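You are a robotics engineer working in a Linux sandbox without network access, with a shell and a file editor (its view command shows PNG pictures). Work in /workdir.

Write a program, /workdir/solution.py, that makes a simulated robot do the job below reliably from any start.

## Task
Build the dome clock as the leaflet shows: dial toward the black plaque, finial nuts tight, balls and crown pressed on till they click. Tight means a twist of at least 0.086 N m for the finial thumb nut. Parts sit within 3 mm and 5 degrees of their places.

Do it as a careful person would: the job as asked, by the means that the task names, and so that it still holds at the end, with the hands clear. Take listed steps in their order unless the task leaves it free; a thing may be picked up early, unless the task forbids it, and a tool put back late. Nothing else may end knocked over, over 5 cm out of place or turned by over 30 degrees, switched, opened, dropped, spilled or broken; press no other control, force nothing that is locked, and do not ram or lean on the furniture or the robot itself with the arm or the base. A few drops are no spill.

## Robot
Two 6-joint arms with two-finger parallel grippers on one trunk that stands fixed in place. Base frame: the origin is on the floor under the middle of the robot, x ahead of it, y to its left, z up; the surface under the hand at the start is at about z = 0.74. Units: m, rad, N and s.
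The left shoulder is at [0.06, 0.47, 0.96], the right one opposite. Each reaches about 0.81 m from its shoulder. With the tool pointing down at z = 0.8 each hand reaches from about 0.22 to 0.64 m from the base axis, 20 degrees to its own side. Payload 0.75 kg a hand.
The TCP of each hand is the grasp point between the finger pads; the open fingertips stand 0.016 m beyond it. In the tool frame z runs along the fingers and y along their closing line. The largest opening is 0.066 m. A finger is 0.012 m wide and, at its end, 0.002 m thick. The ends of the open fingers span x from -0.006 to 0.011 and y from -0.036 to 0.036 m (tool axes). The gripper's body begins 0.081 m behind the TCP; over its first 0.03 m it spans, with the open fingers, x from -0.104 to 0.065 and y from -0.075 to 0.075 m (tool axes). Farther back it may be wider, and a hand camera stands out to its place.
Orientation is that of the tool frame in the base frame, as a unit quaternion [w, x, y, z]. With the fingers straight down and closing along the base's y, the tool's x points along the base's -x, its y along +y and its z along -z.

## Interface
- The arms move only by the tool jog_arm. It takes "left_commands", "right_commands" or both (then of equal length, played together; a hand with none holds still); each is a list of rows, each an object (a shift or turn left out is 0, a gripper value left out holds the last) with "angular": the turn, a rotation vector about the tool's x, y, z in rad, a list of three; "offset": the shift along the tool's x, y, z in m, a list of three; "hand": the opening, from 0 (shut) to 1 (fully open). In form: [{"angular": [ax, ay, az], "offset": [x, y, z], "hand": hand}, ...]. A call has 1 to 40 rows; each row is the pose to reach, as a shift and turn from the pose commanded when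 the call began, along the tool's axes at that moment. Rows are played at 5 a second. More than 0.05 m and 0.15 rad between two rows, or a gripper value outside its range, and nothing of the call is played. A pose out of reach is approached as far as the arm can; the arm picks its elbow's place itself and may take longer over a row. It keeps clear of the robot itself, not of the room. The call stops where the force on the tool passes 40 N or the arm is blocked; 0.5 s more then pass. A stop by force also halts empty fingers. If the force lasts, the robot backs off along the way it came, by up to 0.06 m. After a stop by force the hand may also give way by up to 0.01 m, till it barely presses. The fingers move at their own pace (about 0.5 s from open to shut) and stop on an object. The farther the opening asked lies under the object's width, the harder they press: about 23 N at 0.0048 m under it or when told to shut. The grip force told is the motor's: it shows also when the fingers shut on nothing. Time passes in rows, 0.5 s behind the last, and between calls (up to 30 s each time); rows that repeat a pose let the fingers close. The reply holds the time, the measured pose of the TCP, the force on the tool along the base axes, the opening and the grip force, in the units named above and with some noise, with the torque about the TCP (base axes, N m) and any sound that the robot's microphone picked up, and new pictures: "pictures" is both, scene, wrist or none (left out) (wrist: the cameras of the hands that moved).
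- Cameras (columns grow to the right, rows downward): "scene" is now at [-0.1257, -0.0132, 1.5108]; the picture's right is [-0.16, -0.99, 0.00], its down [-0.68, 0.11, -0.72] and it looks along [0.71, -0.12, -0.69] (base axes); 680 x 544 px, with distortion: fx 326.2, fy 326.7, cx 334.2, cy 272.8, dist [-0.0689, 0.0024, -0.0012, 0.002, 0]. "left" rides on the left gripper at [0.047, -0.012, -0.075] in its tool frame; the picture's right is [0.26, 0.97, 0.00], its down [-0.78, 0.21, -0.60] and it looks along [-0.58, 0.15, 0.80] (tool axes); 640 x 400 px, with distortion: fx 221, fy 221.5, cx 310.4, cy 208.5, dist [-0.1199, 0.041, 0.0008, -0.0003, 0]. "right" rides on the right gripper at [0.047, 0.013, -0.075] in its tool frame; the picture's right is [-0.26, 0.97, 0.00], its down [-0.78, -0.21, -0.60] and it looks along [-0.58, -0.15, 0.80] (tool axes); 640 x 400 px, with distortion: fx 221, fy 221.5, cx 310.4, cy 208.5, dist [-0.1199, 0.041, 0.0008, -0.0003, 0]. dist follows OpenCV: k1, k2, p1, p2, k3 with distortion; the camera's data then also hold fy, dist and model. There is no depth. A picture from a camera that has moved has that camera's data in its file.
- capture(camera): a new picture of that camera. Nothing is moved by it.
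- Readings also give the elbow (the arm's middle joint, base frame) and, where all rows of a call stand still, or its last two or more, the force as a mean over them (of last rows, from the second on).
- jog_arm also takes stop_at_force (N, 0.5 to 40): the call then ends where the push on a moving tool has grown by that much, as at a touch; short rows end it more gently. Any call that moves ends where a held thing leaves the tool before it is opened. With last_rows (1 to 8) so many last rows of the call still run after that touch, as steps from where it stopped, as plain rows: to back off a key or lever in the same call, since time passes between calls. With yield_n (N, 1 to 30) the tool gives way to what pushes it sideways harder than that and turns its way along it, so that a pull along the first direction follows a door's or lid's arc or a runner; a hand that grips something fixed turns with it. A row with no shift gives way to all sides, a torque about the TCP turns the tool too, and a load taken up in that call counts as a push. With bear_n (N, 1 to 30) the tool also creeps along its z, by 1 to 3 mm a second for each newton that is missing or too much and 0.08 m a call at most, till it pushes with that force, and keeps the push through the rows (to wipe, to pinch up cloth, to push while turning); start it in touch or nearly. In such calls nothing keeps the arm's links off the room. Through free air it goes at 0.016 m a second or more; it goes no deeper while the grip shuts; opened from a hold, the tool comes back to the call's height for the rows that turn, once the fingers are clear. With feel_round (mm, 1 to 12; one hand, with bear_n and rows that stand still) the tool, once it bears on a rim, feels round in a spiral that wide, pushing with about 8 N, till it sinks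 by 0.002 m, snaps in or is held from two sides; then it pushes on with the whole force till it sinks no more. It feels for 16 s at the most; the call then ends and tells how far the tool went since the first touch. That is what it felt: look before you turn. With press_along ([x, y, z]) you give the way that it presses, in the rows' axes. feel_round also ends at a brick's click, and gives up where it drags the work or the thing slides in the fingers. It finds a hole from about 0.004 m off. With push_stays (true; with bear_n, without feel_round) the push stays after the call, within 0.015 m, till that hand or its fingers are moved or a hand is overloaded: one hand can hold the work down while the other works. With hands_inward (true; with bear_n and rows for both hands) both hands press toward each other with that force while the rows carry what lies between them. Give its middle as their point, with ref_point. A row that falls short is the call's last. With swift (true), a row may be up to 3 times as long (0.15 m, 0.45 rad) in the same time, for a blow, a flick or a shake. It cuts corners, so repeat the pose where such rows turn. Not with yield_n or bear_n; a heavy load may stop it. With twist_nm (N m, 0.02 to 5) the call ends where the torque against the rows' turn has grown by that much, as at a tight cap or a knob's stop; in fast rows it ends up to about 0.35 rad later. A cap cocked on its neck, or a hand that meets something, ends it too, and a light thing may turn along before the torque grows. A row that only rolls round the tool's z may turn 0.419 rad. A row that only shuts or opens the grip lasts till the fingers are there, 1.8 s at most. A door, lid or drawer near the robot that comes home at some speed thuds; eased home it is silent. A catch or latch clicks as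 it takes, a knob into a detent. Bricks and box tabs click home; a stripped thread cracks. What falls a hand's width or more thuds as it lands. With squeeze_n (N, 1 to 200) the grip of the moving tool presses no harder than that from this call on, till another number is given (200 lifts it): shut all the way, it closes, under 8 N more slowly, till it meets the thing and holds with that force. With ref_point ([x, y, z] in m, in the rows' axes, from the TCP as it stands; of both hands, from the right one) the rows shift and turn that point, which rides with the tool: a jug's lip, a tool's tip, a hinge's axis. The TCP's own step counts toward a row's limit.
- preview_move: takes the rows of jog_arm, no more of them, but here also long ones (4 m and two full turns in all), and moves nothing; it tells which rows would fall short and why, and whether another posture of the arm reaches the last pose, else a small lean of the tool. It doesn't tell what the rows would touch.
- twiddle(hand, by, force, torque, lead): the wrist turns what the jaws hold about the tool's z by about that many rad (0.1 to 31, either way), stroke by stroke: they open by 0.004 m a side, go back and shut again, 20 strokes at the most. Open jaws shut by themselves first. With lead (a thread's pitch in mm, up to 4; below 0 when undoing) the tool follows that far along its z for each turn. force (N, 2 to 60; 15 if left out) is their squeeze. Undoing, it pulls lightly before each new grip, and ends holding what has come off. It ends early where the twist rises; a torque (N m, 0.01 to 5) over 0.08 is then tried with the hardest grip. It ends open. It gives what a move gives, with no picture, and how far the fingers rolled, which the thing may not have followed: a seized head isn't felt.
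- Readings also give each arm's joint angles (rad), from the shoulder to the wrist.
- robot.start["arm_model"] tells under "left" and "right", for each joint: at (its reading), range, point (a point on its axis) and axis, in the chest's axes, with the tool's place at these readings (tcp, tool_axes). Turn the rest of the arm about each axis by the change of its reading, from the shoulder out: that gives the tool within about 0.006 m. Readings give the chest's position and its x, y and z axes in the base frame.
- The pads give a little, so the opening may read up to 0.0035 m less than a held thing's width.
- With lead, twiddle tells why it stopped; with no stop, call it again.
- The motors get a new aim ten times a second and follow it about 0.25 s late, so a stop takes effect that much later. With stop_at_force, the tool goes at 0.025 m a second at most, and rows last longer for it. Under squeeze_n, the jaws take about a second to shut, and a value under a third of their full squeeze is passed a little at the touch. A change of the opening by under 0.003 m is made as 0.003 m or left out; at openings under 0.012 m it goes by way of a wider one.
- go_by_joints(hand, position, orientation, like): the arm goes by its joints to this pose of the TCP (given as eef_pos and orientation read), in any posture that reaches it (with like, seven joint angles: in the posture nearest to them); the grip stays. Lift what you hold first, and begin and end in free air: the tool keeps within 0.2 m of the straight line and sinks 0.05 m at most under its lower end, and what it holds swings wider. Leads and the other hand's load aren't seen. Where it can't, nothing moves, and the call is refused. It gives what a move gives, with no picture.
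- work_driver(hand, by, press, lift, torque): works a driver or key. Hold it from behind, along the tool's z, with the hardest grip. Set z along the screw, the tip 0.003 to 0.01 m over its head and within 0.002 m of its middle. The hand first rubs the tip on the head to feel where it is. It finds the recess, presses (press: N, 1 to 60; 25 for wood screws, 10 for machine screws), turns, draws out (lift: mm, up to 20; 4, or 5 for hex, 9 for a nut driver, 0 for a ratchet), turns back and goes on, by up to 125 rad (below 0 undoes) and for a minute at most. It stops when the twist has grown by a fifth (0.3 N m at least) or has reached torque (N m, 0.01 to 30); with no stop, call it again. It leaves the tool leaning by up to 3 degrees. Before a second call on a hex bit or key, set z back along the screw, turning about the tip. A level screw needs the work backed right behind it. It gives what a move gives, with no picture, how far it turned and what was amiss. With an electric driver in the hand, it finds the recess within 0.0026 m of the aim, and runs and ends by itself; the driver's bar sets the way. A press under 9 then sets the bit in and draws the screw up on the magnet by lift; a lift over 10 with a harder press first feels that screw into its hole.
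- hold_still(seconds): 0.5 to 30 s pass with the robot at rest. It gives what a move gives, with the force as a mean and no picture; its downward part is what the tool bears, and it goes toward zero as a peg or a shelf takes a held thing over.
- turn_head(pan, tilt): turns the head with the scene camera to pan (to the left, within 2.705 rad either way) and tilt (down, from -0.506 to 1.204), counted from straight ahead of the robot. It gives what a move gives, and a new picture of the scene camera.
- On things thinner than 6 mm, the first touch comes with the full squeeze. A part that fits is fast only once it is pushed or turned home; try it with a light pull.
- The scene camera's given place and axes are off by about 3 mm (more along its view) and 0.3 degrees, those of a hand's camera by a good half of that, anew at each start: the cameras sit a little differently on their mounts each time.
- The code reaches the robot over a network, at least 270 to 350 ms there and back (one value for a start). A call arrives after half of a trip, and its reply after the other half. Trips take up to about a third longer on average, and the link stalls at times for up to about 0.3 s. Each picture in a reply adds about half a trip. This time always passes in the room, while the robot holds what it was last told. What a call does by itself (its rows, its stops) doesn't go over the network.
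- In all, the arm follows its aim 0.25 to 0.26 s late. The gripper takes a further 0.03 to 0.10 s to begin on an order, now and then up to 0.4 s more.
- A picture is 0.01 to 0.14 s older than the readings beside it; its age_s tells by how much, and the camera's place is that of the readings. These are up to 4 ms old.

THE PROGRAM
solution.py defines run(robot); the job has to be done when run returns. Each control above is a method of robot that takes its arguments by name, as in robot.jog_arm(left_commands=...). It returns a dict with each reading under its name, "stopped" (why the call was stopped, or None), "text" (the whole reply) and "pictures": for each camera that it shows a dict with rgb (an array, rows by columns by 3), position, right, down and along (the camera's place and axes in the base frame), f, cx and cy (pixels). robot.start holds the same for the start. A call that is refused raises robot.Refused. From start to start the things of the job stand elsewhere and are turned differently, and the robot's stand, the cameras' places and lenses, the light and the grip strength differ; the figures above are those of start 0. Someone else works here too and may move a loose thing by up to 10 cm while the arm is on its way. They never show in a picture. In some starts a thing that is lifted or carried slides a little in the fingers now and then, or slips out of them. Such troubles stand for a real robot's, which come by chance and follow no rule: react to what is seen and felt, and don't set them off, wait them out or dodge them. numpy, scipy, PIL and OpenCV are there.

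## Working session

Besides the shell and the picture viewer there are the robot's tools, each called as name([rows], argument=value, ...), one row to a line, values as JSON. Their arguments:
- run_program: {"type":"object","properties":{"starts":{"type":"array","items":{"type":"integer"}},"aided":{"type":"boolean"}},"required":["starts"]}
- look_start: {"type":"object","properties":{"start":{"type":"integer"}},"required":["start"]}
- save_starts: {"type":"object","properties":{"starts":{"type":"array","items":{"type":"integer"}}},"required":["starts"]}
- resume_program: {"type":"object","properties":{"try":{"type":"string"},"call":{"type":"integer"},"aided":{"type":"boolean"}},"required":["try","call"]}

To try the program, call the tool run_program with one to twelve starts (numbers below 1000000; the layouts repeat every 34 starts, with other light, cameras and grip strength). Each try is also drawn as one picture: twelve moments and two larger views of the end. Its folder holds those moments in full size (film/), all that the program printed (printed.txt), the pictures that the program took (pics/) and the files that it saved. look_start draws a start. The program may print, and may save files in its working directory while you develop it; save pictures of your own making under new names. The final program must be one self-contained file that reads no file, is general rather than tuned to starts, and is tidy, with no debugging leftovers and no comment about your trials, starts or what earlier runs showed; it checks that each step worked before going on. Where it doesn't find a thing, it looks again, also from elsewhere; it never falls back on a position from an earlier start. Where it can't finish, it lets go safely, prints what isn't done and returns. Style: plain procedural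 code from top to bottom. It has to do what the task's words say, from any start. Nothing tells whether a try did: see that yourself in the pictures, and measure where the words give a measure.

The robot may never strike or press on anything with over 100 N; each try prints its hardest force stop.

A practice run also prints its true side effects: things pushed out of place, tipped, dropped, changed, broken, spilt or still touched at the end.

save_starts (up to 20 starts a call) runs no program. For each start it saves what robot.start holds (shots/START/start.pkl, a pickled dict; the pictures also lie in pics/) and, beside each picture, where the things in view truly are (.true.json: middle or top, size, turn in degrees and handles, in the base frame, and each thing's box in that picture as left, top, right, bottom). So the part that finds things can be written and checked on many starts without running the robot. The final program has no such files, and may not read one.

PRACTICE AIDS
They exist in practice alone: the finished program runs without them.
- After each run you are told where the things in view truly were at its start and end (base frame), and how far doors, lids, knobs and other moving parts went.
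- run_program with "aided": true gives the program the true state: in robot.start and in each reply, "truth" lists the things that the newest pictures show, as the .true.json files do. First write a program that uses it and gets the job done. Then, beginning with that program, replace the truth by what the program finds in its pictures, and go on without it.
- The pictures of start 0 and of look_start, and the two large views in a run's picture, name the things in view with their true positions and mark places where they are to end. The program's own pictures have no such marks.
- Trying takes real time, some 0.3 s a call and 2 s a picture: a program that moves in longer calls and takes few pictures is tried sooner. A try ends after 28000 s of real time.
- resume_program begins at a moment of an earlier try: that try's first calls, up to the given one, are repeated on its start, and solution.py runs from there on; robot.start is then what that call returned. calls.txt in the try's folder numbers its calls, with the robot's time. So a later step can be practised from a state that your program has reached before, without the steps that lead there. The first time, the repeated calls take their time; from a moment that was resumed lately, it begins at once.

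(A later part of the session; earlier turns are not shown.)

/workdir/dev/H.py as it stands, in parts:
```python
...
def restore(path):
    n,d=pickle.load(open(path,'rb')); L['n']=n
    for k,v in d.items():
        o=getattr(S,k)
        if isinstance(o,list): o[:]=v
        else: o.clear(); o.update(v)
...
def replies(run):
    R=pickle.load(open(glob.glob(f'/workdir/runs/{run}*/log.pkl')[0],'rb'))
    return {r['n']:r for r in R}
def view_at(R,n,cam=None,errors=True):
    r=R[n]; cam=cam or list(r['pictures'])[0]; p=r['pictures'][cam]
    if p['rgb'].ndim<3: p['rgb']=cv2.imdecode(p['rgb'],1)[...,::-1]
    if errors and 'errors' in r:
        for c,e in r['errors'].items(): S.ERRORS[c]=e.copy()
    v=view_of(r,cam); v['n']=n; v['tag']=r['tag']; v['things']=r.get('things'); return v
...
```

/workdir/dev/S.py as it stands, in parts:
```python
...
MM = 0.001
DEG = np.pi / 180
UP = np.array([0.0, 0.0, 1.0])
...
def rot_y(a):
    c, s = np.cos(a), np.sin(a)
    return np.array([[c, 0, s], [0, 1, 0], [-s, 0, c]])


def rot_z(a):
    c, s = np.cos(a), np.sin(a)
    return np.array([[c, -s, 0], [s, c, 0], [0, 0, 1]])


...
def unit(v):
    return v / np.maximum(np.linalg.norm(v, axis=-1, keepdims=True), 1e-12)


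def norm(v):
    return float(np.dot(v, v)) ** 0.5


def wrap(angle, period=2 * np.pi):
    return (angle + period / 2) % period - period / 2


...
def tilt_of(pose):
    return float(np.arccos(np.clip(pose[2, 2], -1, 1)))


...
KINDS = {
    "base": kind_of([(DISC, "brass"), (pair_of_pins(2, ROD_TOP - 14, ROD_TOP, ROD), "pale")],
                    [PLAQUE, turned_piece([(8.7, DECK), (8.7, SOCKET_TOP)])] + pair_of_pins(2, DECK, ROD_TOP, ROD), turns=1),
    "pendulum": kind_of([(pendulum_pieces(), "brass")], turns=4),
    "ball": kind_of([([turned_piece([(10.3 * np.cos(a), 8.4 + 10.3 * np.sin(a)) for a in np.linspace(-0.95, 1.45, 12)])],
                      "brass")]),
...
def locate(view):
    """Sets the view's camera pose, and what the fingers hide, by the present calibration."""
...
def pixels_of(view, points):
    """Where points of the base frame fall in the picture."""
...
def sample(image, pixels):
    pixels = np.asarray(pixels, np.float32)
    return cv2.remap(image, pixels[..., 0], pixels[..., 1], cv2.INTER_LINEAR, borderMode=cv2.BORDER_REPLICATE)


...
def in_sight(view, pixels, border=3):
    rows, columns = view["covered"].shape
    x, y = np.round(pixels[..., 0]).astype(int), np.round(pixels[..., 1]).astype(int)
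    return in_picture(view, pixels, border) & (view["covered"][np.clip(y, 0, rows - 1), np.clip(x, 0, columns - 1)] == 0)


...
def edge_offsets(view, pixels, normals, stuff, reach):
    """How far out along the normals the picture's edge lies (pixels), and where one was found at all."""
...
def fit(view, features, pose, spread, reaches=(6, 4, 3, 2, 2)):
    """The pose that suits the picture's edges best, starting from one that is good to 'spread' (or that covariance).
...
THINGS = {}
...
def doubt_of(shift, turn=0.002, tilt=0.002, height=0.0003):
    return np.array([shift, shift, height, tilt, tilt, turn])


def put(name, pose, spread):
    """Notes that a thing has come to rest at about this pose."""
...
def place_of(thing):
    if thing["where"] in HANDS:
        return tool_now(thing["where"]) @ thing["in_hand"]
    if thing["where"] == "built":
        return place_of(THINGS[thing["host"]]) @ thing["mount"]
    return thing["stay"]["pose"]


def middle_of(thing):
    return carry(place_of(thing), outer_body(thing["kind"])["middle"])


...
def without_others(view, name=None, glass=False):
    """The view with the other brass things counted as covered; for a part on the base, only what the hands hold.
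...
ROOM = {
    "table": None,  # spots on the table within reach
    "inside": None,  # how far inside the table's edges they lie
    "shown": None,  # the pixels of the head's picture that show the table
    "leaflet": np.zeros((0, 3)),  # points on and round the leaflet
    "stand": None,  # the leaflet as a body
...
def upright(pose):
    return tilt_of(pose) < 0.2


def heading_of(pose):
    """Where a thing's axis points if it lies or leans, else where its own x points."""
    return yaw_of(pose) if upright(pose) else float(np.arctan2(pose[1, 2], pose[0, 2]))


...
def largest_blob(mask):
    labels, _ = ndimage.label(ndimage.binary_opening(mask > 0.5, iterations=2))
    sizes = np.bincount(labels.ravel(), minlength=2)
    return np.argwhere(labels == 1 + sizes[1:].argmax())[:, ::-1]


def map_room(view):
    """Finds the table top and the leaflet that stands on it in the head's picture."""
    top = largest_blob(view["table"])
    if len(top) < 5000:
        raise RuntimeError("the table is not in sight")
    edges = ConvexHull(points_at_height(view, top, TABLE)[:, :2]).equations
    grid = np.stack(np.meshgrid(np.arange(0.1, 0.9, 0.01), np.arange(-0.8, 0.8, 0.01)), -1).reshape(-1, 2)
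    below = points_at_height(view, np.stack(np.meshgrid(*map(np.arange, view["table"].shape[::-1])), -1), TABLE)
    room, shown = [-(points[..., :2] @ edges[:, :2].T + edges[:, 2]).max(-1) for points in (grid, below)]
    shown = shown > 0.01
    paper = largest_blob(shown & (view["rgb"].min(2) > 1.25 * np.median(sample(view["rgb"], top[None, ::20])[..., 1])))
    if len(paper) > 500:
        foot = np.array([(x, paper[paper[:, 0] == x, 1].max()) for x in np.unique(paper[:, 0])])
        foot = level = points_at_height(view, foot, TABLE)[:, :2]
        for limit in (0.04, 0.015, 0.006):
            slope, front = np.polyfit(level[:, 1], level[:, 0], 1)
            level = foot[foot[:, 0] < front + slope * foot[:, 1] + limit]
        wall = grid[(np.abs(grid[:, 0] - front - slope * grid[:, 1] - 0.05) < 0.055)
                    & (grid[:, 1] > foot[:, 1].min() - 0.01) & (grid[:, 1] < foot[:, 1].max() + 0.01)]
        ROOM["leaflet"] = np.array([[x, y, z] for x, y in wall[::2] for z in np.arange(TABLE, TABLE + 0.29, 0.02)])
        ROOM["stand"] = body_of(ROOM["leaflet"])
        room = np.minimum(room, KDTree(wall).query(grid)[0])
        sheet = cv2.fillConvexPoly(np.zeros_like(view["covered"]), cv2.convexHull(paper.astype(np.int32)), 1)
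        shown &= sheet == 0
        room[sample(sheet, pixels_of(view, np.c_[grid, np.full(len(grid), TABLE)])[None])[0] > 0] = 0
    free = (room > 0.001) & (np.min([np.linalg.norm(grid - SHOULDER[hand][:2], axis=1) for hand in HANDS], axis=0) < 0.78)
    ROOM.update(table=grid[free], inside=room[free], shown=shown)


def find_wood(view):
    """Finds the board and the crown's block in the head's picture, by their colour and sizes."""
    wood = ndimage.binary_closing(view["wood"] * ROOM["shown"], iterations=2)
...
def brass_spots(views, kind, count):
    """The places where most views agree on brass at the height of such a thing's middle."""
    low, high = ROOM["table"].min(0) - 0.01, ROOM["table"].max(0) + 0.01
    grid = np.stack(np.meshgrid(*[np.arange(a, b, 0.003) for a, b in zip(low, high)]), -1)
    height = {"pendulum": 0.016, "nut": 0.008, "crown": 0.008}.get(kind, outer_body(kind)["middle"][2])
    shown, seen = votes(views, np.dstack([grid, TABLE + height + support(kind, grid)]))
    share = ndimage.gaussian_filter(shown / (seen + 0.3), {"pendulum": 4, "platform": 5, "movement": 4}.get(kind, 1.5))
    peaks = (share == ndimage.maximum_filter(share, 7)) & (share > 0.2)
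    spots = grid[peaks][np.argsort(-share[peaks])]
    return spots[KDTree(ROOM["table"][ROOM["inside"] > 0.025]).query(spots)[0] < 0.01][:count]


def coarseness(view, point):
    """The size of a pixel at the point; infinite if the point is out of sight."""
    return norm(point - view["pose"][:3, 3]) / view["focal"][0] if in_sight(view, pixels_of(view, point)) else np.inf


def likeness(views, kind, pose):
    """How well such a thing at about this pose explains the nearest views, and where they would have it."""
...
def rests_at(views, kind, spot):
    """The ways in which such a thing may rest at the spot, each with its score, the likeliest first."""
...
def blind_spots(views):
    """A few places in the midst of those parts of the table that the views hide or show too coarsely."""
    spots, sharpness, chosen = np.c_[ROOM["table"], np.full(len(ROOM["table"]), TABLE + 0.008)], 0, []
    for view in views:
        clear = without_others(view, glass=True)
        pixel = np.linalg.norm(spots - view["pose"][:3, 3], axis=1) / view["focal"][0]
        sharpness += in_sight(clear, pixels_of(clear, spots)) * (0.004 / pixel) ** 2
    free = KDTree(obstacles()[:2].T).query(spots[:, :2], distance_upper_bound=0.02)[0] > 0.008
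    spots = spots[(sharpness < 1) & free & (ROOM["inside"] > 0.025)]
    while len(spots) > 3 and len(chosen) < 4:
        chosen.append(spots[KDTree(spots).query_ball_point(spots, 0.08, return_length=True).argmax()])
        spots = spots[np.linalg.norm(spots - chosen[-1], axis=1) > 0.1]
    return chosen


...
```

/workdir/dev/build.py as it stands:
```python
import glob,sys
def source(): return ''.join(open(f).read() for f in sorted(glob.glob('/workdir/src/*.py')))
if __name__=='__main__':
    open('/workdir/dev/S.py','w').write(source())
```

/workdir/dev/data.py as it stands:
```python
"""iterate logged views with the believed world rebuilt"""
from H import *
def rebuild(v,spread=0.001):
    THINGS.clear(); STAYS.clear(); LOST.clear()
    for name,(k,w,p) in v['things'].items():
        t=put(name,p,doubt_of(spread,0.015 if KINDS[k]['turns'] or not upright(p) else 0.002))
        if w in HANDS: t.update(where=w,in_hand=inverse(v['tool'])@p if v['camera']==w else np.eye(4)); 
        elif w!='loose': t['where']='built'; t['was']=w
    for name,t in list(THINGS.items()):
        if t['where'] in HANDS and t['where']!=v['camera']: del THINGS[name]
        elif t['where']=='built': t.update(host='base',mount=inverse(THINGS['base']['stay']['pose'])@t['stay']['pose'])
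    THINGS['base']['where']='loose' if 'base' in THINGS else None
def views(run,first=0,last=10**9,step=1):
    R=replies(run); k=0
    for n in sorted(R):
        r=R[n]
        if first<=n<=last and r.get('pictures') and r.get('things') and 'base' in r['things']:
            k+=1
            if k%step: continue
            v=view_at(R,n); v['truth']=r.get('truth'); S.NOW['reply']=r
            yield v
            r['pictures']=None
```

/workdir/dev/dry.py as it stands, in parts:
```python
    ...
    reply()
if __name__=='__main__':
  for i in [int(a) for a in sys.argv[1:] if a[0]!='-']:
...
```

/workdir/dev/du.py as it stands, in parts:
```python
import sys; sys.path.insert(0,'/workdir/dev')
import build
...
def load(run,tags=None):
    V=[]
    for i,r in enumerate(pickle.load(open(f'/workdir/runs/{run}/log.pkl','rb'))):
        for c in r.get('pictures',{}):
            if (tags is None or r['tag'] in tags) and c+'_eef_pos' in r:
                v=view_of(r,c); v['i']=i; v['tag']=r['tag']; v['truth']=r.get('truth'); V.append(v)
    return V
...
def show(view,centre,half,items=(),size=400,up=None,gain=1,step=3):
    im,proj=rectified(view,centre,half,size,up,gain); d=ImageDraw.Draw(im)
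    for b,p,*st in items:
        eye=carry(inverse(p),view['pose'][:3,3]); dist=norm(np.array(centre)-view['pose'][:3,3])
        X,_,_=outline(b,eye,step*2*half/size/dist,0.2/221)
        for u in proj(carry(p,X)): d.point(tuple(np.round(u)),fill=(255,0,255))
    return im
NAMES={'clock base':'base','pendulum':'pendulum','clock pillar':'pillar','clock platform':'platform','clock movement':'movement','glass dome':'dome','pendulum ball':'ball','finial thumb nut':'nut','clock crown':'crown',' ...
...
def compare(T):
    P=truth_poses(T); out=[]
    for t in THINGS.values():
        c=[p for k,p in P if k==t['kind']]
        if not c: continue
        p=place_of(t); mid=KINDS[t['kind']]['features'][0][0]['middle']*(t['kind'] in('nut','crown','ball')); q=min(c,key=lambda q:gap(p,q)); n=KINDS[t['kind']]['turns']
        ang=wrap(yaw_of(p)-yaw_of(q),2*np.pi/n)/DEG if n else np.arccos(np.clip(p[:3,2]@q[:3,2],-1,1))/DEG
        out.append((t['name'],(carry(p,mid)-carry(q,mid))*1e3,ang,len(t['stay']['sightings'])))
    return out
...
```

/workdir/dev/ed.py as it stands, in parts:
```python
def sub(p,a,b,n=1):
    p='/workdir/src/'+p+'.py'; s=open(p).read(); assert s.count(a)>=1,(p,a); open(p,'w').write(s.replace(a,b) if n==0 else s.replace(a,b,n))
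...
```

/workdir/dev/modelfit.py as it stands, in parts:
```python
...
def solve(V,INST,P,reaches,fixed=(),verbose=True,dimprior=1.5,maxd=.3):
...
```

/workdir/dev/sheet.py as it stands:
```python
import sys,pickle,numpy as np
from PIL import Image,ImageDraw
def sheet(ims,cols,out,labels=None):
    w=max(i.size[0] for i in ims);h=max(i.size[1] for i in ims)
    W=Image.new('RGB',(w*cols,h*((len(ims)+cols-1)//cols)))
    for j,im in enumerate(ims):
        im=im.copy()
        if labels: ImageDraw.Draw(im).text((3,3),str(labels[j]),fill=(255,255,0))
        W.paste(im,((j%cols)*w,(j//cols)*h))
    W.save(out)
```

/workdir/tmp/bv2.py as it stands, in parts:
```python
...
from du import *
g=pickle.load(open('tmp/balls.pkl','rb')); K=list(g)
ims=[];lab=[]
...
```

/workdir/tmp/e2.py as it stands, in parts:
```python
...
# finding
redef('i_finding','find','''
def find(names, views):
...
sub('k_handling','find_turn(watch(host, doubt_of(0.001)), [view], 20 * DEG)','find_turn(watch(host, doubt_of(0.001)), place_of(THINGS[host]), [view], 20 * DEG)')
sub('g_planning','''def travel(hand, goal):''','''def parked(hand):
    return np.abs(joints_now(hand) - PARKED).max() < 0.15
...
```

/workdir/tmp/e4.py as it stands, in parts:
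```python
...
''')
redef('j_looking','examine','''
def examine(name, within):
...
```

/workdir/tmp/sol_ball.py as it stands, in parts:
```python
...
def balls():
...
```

View /workdir/tmp/v.png

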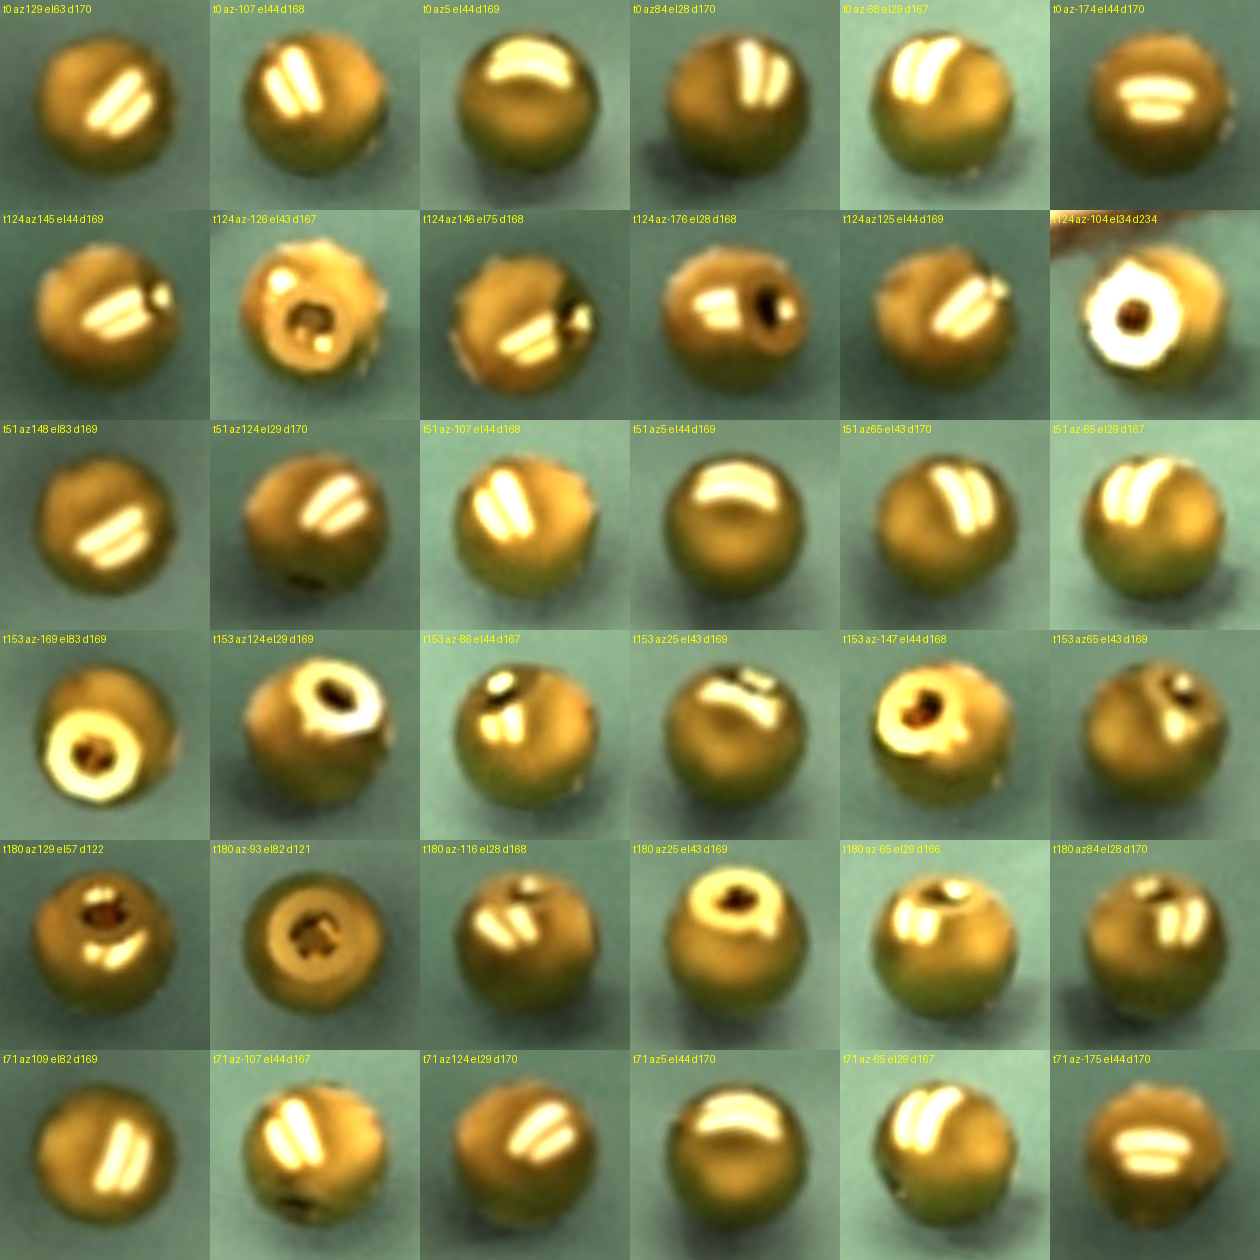

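```bash
cd /workdir; cat > tmp/ax.py <<'E'
import sys; sys.path.insert(0,'/workdir/dev')
from du import *
BALL_RADIUS, BALL_CENTRE = 0.0103, 0.0084
AROUND = np.c_[np.cos(np.arange(48) * np.pi / 24), np.sin(np.arange(48) * np.pi / 24)]
def across(direction):
    first = unit(np.cross(direction, [0.6, 0.48, 0.64]))
    return np.stack([first, np.cross(direction, first)], -2)
def ball_rim(view, centre):
    """Where the view has the ball's centre, the directions from there to its outline, and how far in that lies from a sphere's."""
    for reach in (6, 4, 4):
        out = AROUND @ across(unit(view["pose"][:3, 3] - centre))
        pixels = pixels_of(view, centre + BALL_RADIUS * out)
        slope = (pixels_of(view, centre + (BALL_RADIUS + MM) * out) - pixels) / MM
        offsets, found = edge_offsets(view, pixels, unit(slope), "brass", reach)
        if found.sum() < 16: return None
        offsets, out, step = (offsets / np.linalg.norm(slope, axis=1))[found], out[found], np.zeros(4)
        slopes = np.c_[out, np.ones(len(out))]
        for width in (0.002, 0.001, 0.0005, 0.0004):
            weighted = slopes.T / (1 + ((offsets - slopes @ step) / width) ** 2) ** 2
            step = np.linalg.solve(weighted @ slopes + np.diag([0.1, 0.1, 0.1, 3]), weighted @ offsets)
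        centre = centre + step[:3]
    return centre, out, offsets - slopes @ step
def cues(view, centre, flats):
    centre, out, offsets = ball_rim(view, centre)
    cut = BALL_RADIUS * (np.cos(np.maximum(np.arccos(BALL_CENTRE / BALL_RADIUS) - np.arccos(np.clip(flats @ out.T,-1,1)), 0)) - 1)
    sil = (np.log1p((offsets / 0.0005) ** 2) - np.log1p(((offsets - cut) / 0.0005) ** 2)).sum(1)
    middles, rounds = centre + BALL_CENTRE * flats, AROUND[::3] @ across(flats)
    red = np.log(view["rgb"][..., 0].clip(0) + 12)
    def ring(*radii):
        px = pixels_of(view, np.concatenate([middles[:, None] + r * MM * rounds for r in radii], 1))
        return sample(red, px), in_sight(view, px).all(1)
    (hole, s1), (face, s2) = ring(0.8, 1.9), ring(4.6)
    dark = np.percentile(face, 20, axis=1) - np.percentile(hole, 20, axis=1)
    facing = (unit(view["pose"][:3, 3] - middles) * flats).sum(1) * s1 * s2
    return centre, sil, dark, facing
RESTS_B=[(0,1),(51,72),(71,72),(101,72),(124,72),(153,36),(180,1)]
TH=np.array([(t,k*360/n) for t,n in RESTS_B for k in range(n)])
AX=np.array([rot_z(h*DEG)@rot_y(t*DEG)@UP for t,h in TH])
def tri(views,cs):
    A=np.zeros((3,3));b=np.zeros(3)
    for v,c in zip(views,cs):
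        d=unit(c-v['pose'][:3,3]); P=np.eye(3)-np.outer(d,d); A+=P; b+=P@c
    return np.linalg.solve(A,b)
def fix(v): return dict(v,rgb=v['rgb'].astype(np.float32),brass=v['brass'].astype(np.float32))
if __name__=='__main__':
  g=pickle.load(open('tmp/balls.pkl','rb'))
  for i,(k,l) in enumerate(g.items()):
    V=[fix(o['view']) for o in l]; c=l[-1]['c']
    C=[cues(v,c,-AX) for v in V]
    sil=sum(x[1] for x in C); hole=sum(np.clip((x[3]-.25)/.3,0,1)*(np.clip(x[2],-.05,.5)-.15) for x in C)
    tot=sil/25+hole*2
    f=lambda s:f"{TH[s.argmax()][0]:3.0f}/{TH[s.argmax()][1]:3.0f} {s.max():5.2f}"
    far=AX@AX[tot.argmax()]<np.cos(35*DEG)
    print(i,'true',l[0]['t']['tilt'],'z %.1f'%((tri(V,[x[0] for x in C])[2]-.74)*1e3),'| sil',f(sil/25),'| hole',f(hole*2),'| tot',f(tot),'2nd',f(np.where(far,tot,-9)),'up %.2f'%tot[0])
E
python tmp/ax.py
```

```text
0 true 124 z 9.4 | sil  71/100  0.07 | hole 124/ 65  2.17 | tot 124/ 65  2.10 2nd  51/220  0.00 up -0.01
1 true 0 z 8.4 | sil  71/ 90  0.02 | hole   0/  0  0.00 | tot   0/  0 -0.01 2nd  51/140 -0.04 up -0.01
2 true 0 z 8.6 | sil 101/300  0.11 | hole   0/  0  0.00 | tot   0/  0 -0.02 2nd  51/335 -0.11 up -0.02
3 true 0 z 8.3 | sil 101/ 35  0.04 | hole   0/  0  0.00 | tot   0/  0 -0.02 2nd  51/270 -0.06 up -0.02
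4 true 51 z 9.9 | sil  51/295  0.30 | hole  51/295  0.04 | tot  51/295  0.35 2nd   0/  0  0.01 up 0.01
5 true 153 z 10.5 | sil 124/185  0.28 | hole 153/  0  2.70 | tot 153/  0  2.69 2nd  51/145  0.08 up 0.00
6 true 180 z 10.6 | sil 153/170  0.08 | hole 180/  0  2.33 | tot 180/  0  2.31 2nd   0/  0  0.02 up 0.02
7 true 153 z 9.9 | sil 153/150  0.44 | hole 153/150  2.47 | tot 153/150  2.91 2nd  51/230  0.04 up 0.01
8 true 124 z 10.0 | sil 101/ 55  0.02 | hole 124/ 50  1.10 | tot 124/ 50  0.71 2nd   0/  0  0.00 up 0.00
9 true 180 z 10.6 | sil 153/330  0.05 | hole 180/  0  3.24 | tot 180/  0  3.23 2nd   0/  0 -0.02 up -0.02
10 true 124 z 9.9 | sil 124/ 40  0.21 | hole 124/ 50  2.08 | tot 124/ 50  2.18 2nd  51/275  0.14 up 0.01
11 true 71 z 10.4 | sil  71/ 55  0.24 | hole  71/ 55  0.21 | tot  71/ 55  0.45 2nd  51/275  0.09 up -0.01
12 true 51 z 10.0 | sil 101/235  0.04 | hole  51/110  0.14 | tot  51/110  0.07 2nd   0/  0  0.02 up 0.02
13 true 0 z 7.9 | sil 153/340  0.12 | hole   0/  0  0.00 | tot   0/  0  0.00 2nd  51/135 -0.13 up 0.00
14 true 0 z 8.3 | sil  71/125  0.04 | hole   0/  0  0.00 | tot   0/  0 -0.01 2nd  51/ 45 -0.19 up -0.01
15 true 0 z 8.4 | sil   0/  0 -0.01 | hole   0/  0  0.00 | tot   0/  0 -0.01 2nd  51/125 -0.25 up -0.01
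16 true 71 z 9.5 | sil  51/240  0.09 | hole  71/ 95  0.11 | tot  71/ 95  0.11 2nd  51/235  0.08 up -0.00
17 true 71 z 9.9 | sil  71/325  0.27 | hole  71/310  0.12 | tot  71/320  0.34 2nd   0/  0  0.00 up 0.00
18 true 124 z 9.9 | sil 101/340  0.12 | hole 124/315  0.77 | tot 124/315  0.31 2nd   0/  0  0.00 up 0.00
19 true 153 z 10.1 | sil 153/300  0.03 | hole 153/320  2.73 | tot 153/320  2.73 2nd   0/  0  0.00 up 0.00
20 true 153 z 10.1 | sil  71/265  0.08 | hole 153/200  3.91 | tot 153/200  3.91 2nd   0/  0  0.00 up 0.00
21 true 124 z 10.0 | sil 124/215  0.47 | hole 124/215  2.08 | tot 124/215  2.55 2nd   0/  0  0.00 up 0.00
22 true 153 z 10.1 | sil 153/ 90  0.20 | hole 153/ 80  2.60 | tot 153/ 80  2.80 2nd   0/  0 -0.00 up -0.00
23 true 124 z 9.9 | sil 124/235  0.40 | hole 124/260  1.99 | tot 124/230  2.33 2nd   0/  0 -0.01 up -0.01
```

```bash
cd /workdir; cat > tmp/id.py <<'E'
import sys; sys.path.insert(0,'/workdir/dev')
from data import *
run=sys.argv[1]
V=list(views(run,1,62)); restore(glob.glob(f'/workdir/runs/{run}*/ck_0.pkl')[0])
for v in V: locate(v)
spots=[middle_of(t)[:2] for t in THINGS.values() if t['kind'] in('nut','crown')]
for n in [n for n,t in THINGS.items() if t['kind'] in('nut','crown','ball')]: del THINGS[n]
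C=[without_others(v,glass=True) for v in V]
ims=[];lab=[]
for s in spots:
    p=np.r_[s,.748]; z=np.array([coarseness(v,p) for v in C]); print(np.round(s,3),{k:round(rests_at(C,k,s)[0][0],2) for k in('nut','crown','ball')})
    for i in np.argsort(z)[:4]:
        R={k:rests_at([C[i]],k,s)[0] for k in('nut','crown','ball')}
        print('   ',V[i]['n'],'%.2f'%(z[i]*1e3),{k:round(r[0],2) for k,r in R.items()})
        ims.append(show(V[i],p,.025,(),240,gain=1.3)); lab.append(V[i]['n'])
sheet(ims,4,'tmp/v.png',lab)
E
python tmp/id.py 037_start281
```

```text
[ 0.37 -0.2 ] {'nut': np.float64(0.8), 'crown': np.float64(0.74), 'ball': np.float64(0.6)}
    51 0.76 {'nut': np.float64(0.81), 'crown': np.float64(0.69), 'ball': np.float64(0.57)}
    53 0.90 {'nut': np.float64(0.75), 'crown': np.float64(0.69), 'ball': np.float64(0.63)}
    55 0.94 {'nut': np.float64(0.82), 'crown': np.float64(0.76), 'ball': np.float64(0.55)}
    61 1.06 {'nut': np.float64(0.71), 'crown': np.float64(0.73), 'ball': np.float64(0.58)}
[ 0.33 -0.3 ] {'nut': np.float64(0.52), 'crown': np.float64(0.55), 'ball': np.float64(0.53)}
    55 0.77 {'nut': np.float64(0.65), 'crown': np.float64(0.63), 'ball': np.float64(0.6)}
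    61 1.34 {'nut': np.float64(0.41), 'crown': 0.0, 'ball': 0.0}
    16 1.68 {'nut': np.float64(0.48), 'crown': np.float64(0.46), 'ball': np.float64(0.48)}
    20 1.73 {'nut': np.float64(0.46), 'crown': np.float64(0.45), 'ball': np.float64(0.42)}
[ 0.33 -0.07] {'nut': np.float64(0.67), 'crown': np.float64(0.65), 'ball': np.float64(0.57)}
    61 0.73 {'nut': np.float64(0.69), 'crown': np.float64(0.66), 'ball': np.float64(0.59)}
    53 0.78 {'nut': np.float64(0.66), 'crown': np.float64(0.64), 'ball': np.float64(0.59)}
    51 1.05 {'nut': np.float64(0.65), 'crown': np.float64(0.64), 'ball': np.float64(0.5)}
    22 1.63 {'nut': np.float64(0.54), 'crown': np.float64(0.52), 'ball': np.float64(0.44)}
```

View /workdir/tmp/v.png

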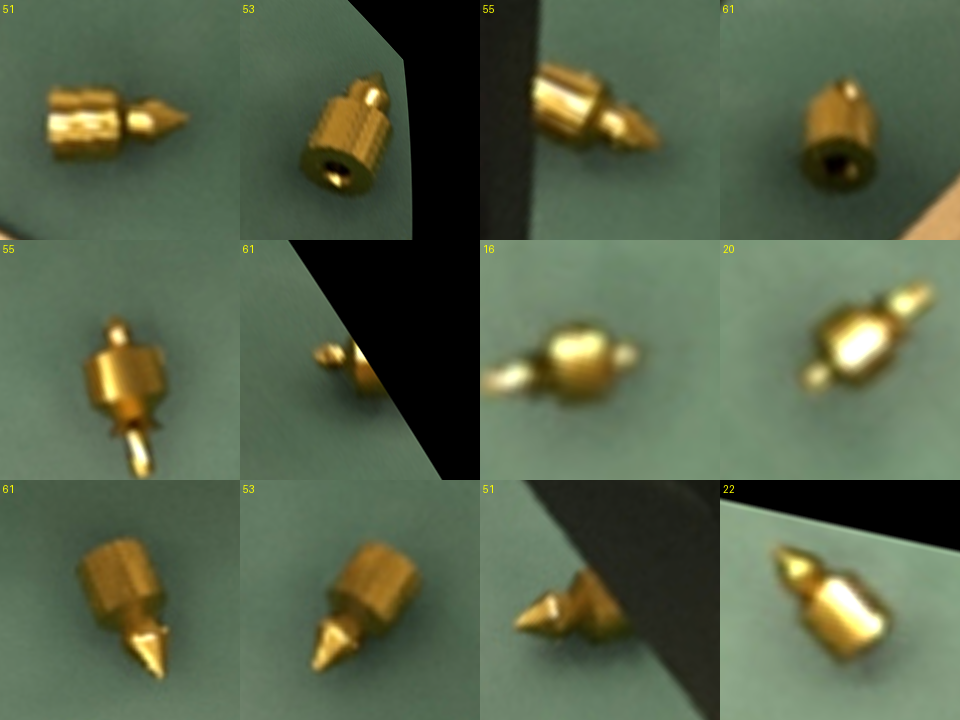

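```bash
cd /workdir; cat > tmp/id2.py <<'E'
import sys; sys.path.insert(0,'/workdir/dev')
from data import *
D=[]
for run in sys.argv[2:]:
    cnt={}
    for v in views(run,20,200):
        if v['camera']=='scene' or not v['truth']: continue
        rebuild(v); S.ROOM['stand']=None
        for t in list(THINGS.values()):
            if t['kind'] in('nut','crown','ball') and t['where']=='loose':
                p=middle_of(t); T=[x for x in v['truth'] if NAMES.get(x['name']) in('nut','crown','ball') and norm(np.array(x['centre'])-p)<.016]
                if not T: continue
                cl=without_others(v,t['name'],glass=True); z=coarseness(cl,p)
                ring=p+.018*np.array([[1,0,0],[-1,0,0],[0,1,0],[0,-1,0]])
                if z<.001 and in_sight(cl,pixels_of(cl,ring)).all() and cnt.get(t['name'],0)<(1 if t['kind']=='ball' else 3):
                    cnt[t['name']]=cnt.get(t['name'],0)+1
                    D.append(dict(run=run,n=v['n'],p=p,z=z,t=T[0],board=THINGS.get('board') and place_of(THINGS['board']),view={k:(cl[k].astype(np.float16) if k in('rgb','brass') else cl[k]) for k in('rgb','brass','covered','pose','dist','focal','centre','camera')}))
pickle.dump(D,open(sys.argv[1],'wb')); print(len(D))
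E
(python tmp/id2.py tmp/idA.pkl 037_start279 037_start280 037_start281 037_start282 037_start284 037_start285 > tmp/o1 2>&1 &); python tmp/id2.py tmp/idB.pkl 037_start286 037_start287 037_start288 037_start289 037_start290 037_start291; sleep 5; cat tmp/o1
cat > tmp/id3.py <<'E'
import sys; sys.path.insert(0,'/workdir/dev')
from du import *
for f in sys.argv[1:]:
  out=[]
  for d in pickle.load(open(f,'rb')):
    v=dict(d['view'],rgb=d['view']['rgb'].astype(np.float32),brass=d['view']['brass'].astype(np.float32)); THINGS.clear()
    if d['board'] is not None: put('board',d['board'],doubt_of(.001))
    r={}
    for kind in('nut','crown','ball'):
        F=KINDS[kind]['features']; A=[(F[0][0],'any')]; r[kind]=[]
        for sc,pose in rests_at([v],kind,d['p'][:2])[:6]:
            sp=doubt_of(.002,.2 if not upright(pose) else .002)
            a=fit(v,F,pose,sp,(8,6,4,3,2)); b=fit(v,A,a['pose'],sp/3,(3,2))
            r[kind].append((sc,a['share'],b['share'],likeness([v],kind,a['pose'])[0],heading_of(a['pose'])/DEG,tilt_of(a['pose'])/DEG))
    out.append((d['run'],d['n'],d['z'],d['t'],r))
  pickle.dump(out,open(f+'.res','wb'))
E
(python tmp/id3.py tmp/idA.pkl &) ; python tmp/id3.py tmp/idB.pkl; sleep 8
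cat > tmp/id4.py <<'E'
import sys; sys.path.insert(0,'/workdir/dev')
from du import *
O=pickle.load(open('tmp/idA.pkl.res','rb'))+pickle.load(open('tmp/idB.pkl.res','rb'))
for name,w in (('like',(1,0,0,0)),('brass',(0,1,0,0)),('any',(0,0,1,0)),('b+l',(0,1,0,1)),('a+l',(0,0,1,1)),('all',(0,.5,.5,1)),('ab',(0,.5,.5,0))):
    M=[];T=[];bad=0
    for run,n,z,t,r in O:
        k=NAMES[t['name']]; s={q:max(np.dot(x[:4],w) for x in r[q]) for q in r}
        M.append(s[k]-max(s[q] for q in s if q!=k)); T.append(s[k])
        if k!='ball':
            h=max(r[k],key=lambda x:np.dot(x[:4],w))[4]; bad+=abs(wrap((h-t['yaw']-180*(k=='crown'))*DEG))>.5
    M=np.array(M); print(name,len(M),'wrong',(M<0).sum(),'margin pct',np.percentile(M,[0,5,20,50]),'true',np.percentile(T,[0,5,50]),'badhead',bad)
E
python tmp/id4.py
```

```text
67
52
like 119 wrong 5 margin pct [-0.02  0.01  0.03  0.07] true [0.62 0.67 0.79] badhead 5
brass 119 wrong 2 margin pct [-0.07  0.15  0.28  0.38] true [0.58 0.8  0.91] badhead 2
any 119 wrong 1 margin pct [-0.02  0.06  0.14  0.21] true [0.7  0.78 0.9 ] badhead 2
b+l 119 wrong 2 margin pct [-0.08  0.21  0.35  0.44] true [1.43 1.58 1.73] badhead 2
a+l 119 wrong 0 margin pct [0.01 0.09 0.2  0.29] true [1.46 1.58 1.72] badhead 2
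all 119 wrong 0 margin pct [0.05 0.17 0.28 0.37] true [1.54 1.6  1.71] badhead 2
ab 119 wrong 0 margin pct [0.05 0.13 0.23 0.31] true [0.76 0.81 0.91] badhead 2
```

```bash
cd /workdir; for f in runs/03[4-7]*/log.txt; do grep -B3 "slipped from" $f | cut -c1-150 | sed "s|^|$(echo $f | cut -c6-17) |"; done | head -70
```

```text
037_start280  137  285.2/340 jog_ar2 L [551.1 367.1 799.2] F[-1.1, 0.5, 3.1] T[-0.02, -0.07, -0.03] w10.6 g32.0   
037_start280  138  286.9/341 jog_ar4 L [550.6 366.3 810.3] F[0.8, 0.5, -3.0] T[0.01, -0.03, 0.02] w10.6 g32.2   
037_start280  139  288.7/342 jog_ar6 L [550.6 366.8 872.6] F[-0.4, 0.1, -1.2] T[0.0, -0.07, 0.04] w0.0 g24.5  stopped in row 5 (left hand): the held thing left the
037_start280 !! 139 At the pendulum: the pendulum slipped from the fingers.
037_start284  235  462.7/472 jog_ar2 L [266.2  40.9 761.6] F[-1.5, 0.1, 2.1] T[0.02, -0.02, 0.05] w19.8 g24.9   
037_start284  236  464.4/473 jog_ar4 L [265.3  42.1 771.5] F[1.8, -1.9, -3.9] T[-0.05, -0.04, 0.0] w19.8 g25.1   
037_start284  237  466.2/474 jog_ar6 L [267.1  42.  836.9] F[-1.1, 0.5, -1.5] T[-0.05, -0.03, 0.03] w0.0 g19.8  stopped in row 5 (left hand): the held thing left t
037_start284 !! 237 At the balls: the ball slipped from the fingers.
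037_start286 > bring crown <r c0.0 lean0 lean0> [ 387.  -170.   748.4]y-0.0t90.0
037_start286 1102 1907.6/1607 go_by_0 R [ 292.9 -371.2  887.3] F[0.2, -0.3, -2.9] T[0.07, -0.03, -0.01] w15.6 g32.7   
037_start286 1103 1909.9/1609 go_by_0 R [ 371.2 -169.6  888.1] F[1.1, 1.0, -0.3] T[-0.05, 0.0, -0.01] w0.0 g25.8  stopped (right hand): the held thing left the too
037_start286 !! 1103 At the crown: the crown slipped from the fingers.
037_start289  419  759.1/705 jog_ar3 L [414.7   6.6 830. ] F[2.4, -2.9, 7.0] T[0.36, 0.14, -0.08] w18.6 g33.3   
037_start289 < let_down False miss [ -1.2   2.  -15.5] short -1.9 q3 1.33
037_start289  420  760.6/706 jog_ar4 L [412.    7.6 855.1] F[0.4, -0.6, -2.9] T[-0.04, -0.01, -0.01] w0.0 g26.1  stopped in row 4 (left hand): the held thing left 
037_start289 !! 420 At the balls: the ball slipped from the fingers.
037_start290 > bring ball 2 <l c1.0 lean15 lean15> [277.   -6.7 787.1]y17.5t0.0
037_start290  319  608.6/581 go_by_0 L [444.2  64.9 879.2] F[-0.2, 0.0, -2.0] T[0.01, -0.05, 0.04] w19.9 g0.1   
037_start290  320  609.6/581 go_by_0 L [443.4  64.6 881.1] F[-0.8, 1.3, -0.1] T[-0.04, -0.02, 0.01] w0.0 g17.3  stopped (left hand): the held thing left the tool; 
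037_start290 !! 320 At the balls: the ball slipped from the fingers.
```

```bash
cd /workdir; cat dev/ed.py; rm -rf tmp/src_037; cp -r src tmp/src_037; cat > tmp/e5.py <<'E'
import sys; sys.path.insert(0,'/workdir/dev')
from ed import *
# --- the room
sub('g_planning','''    "shown": None,''','''    "sought": None,  # spots where parts are sought; the robot's stand hides the nearest of them from the head
    "shown": None,''')
sub('i_finding','''    paper = largest_blob(shown & (view["rgb"].min(2) > 1.25 * np.median(sample(view["rgb"], top[None, ::20])[..., 1])))
''','''    sides = edges[edges[:, 0] > -0.8]
    sought = np.minimum(-(grid @ sides[:, :2].T + sides[:, 2]).max(-1), np.minimum(room + 0.09, grid[:, 0] - 0.13))
    labels, _ = ndimage.label(view["rgb"].min(2) > 1.25 * np.median(sample(view["rgb"], top[None, ::20])[..., 1]))
    sheet = shown & (labels == 1 + np.bincount(labels[shown], minlength=2)[1:].argmax())
    paper = largest_blob(ndimage.binary_closing(sheet, iterations=6))
''')
sub('i_finding','''        room = np.minimum(room, KDTree(wall).query(grid)[0])
        sheet = cv2.fillConvexPoly(np.zeros_like(view["covered"]), cv2.convexHull(paper.astype(np.int32)), 1)
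        shown &= sheet == 0
        room[sample(sheet, pixels_of(view, np.c_[grid, np.full(len(grid), TABLE)])[None])[0] > 0] = 0
    free = (room > 0.001) & (np.min([np.linalg.norm(grid - SHOULDER[hand][:2], axis=1) for hand in HANDS], axis=0) < 0.78)
    ROOM.update(table=grid[free], inside=room[free], shown=shown)
''','''        sheet = cv2.fillConvexPoly(np.zeros_like(view["covered"]), cv2.convexHull(paper.astype(np.int32)), 1)
        shown &= sheet == 0
        behind = sample(sheet, pixels_of(view, np.c_[grid, np.full(len(grid), TABLE)])[None])[0] > 0
        before = np.where(behind, 0, KDTree(wall).query(grid)[0])
        room, sought = np.minimum(room, before), np.minimum(sought, before + 0.01)
    near = np.min([np.linalg.norm(grid - SHOULDER[hand][:2], axis=1) for hand in HANDS], axis=0) < 0.78
    free = near & (room > 0.001)
    ROOM.update(table=grid[free], inside=room[free], sought=grid[near & (sought > 0.025)], shown=shown)
''')
sub('i_finding','''ROOM["table"].min(0) - 0.01, ROOM["table"].max(0) + 0.01''','''ROOM["sought"].min(0) - 0.02, ROOM["sought"].max(0) + 0.02''')
sub('i_finding','''KDTree(ROOM["table"][ROOM["inside"] > 0.025])''','''KDTree(ROOM["sought"])''')
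sub('j_looking','''np.c_[ROOM["table"], np.full(len(ROOM["table"]), TABLE + 0.008)]''','''np.c_[ROOM["sought"], np.full(len(ROOM["sought"]), TABLE + 0.008)]''')
sub('j_looking','''(sharpness < 1) & free & (ROOM["inside"] > 0.025)]''','''(sharpness < 1) & free]''')
E
python tmp/e5.py; cat > tmp/room2.py <<'E'
import sys; sys.path.insert(0,'/workdir/dev')
from data import *
ims=[];lab=[]
for run in sorted(glob.glob('/workdir/runs/037_*')):
    run=run.split('/')[-1]
    R=replies(run); n=next(n for n in sorted(R) if n and R[n].get('pictures')); v=view_at(R,n); ROOM['stand']=None; map_room(v)
    im=np.clip(v['rgb'],0,255).astype(np.uint8).copy()
    for P,c in ((np.c_[ROOM['sought'],np.full(len(ROOM['sought']),TABLE)],(0,0,255)),(ROOM['leaflet'][ROOM['leaflet'][:,2]<.745],(255,0,0))):
        for x,y in pixels_of(v,P):
            if 0<=x<680 and 0<=y<544: im[int(y),int(x)]=c
    ims.append(Image.fromarray(im[130:420,20:660])); lab.append(run)
    del R
sheet(ims,2,'tmp/v.png',lab)
E
python tmp/room2.py
```

```text
def sub(p,a,b,n=1):
    p='/workdir/src/'+p+'.py'; s=open(p).read(); assert s.count(a)>=1,(p,a); open(p,'w').write(s.replace(a,b) if n==0 else s.replace(a,b,n))
def redef(p,name,text):
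    """replaces a top-level function by the text ('' removes it)"""
    import re
    p='/workdir/src/'+p+'.py'; s=open(p).read(); a=s.index('def '+name+'(')
    m=re.search(r'\n\n\n(?=\S)|\Z',s[a:]); b=a+m.start()
    text=text.strip('\n')
    s=s[:a]+text+s[b:]+('\n' if b==len(s) else '') if text else s[:a]+s[b+3:]
    open(p,'w').write(s)
```

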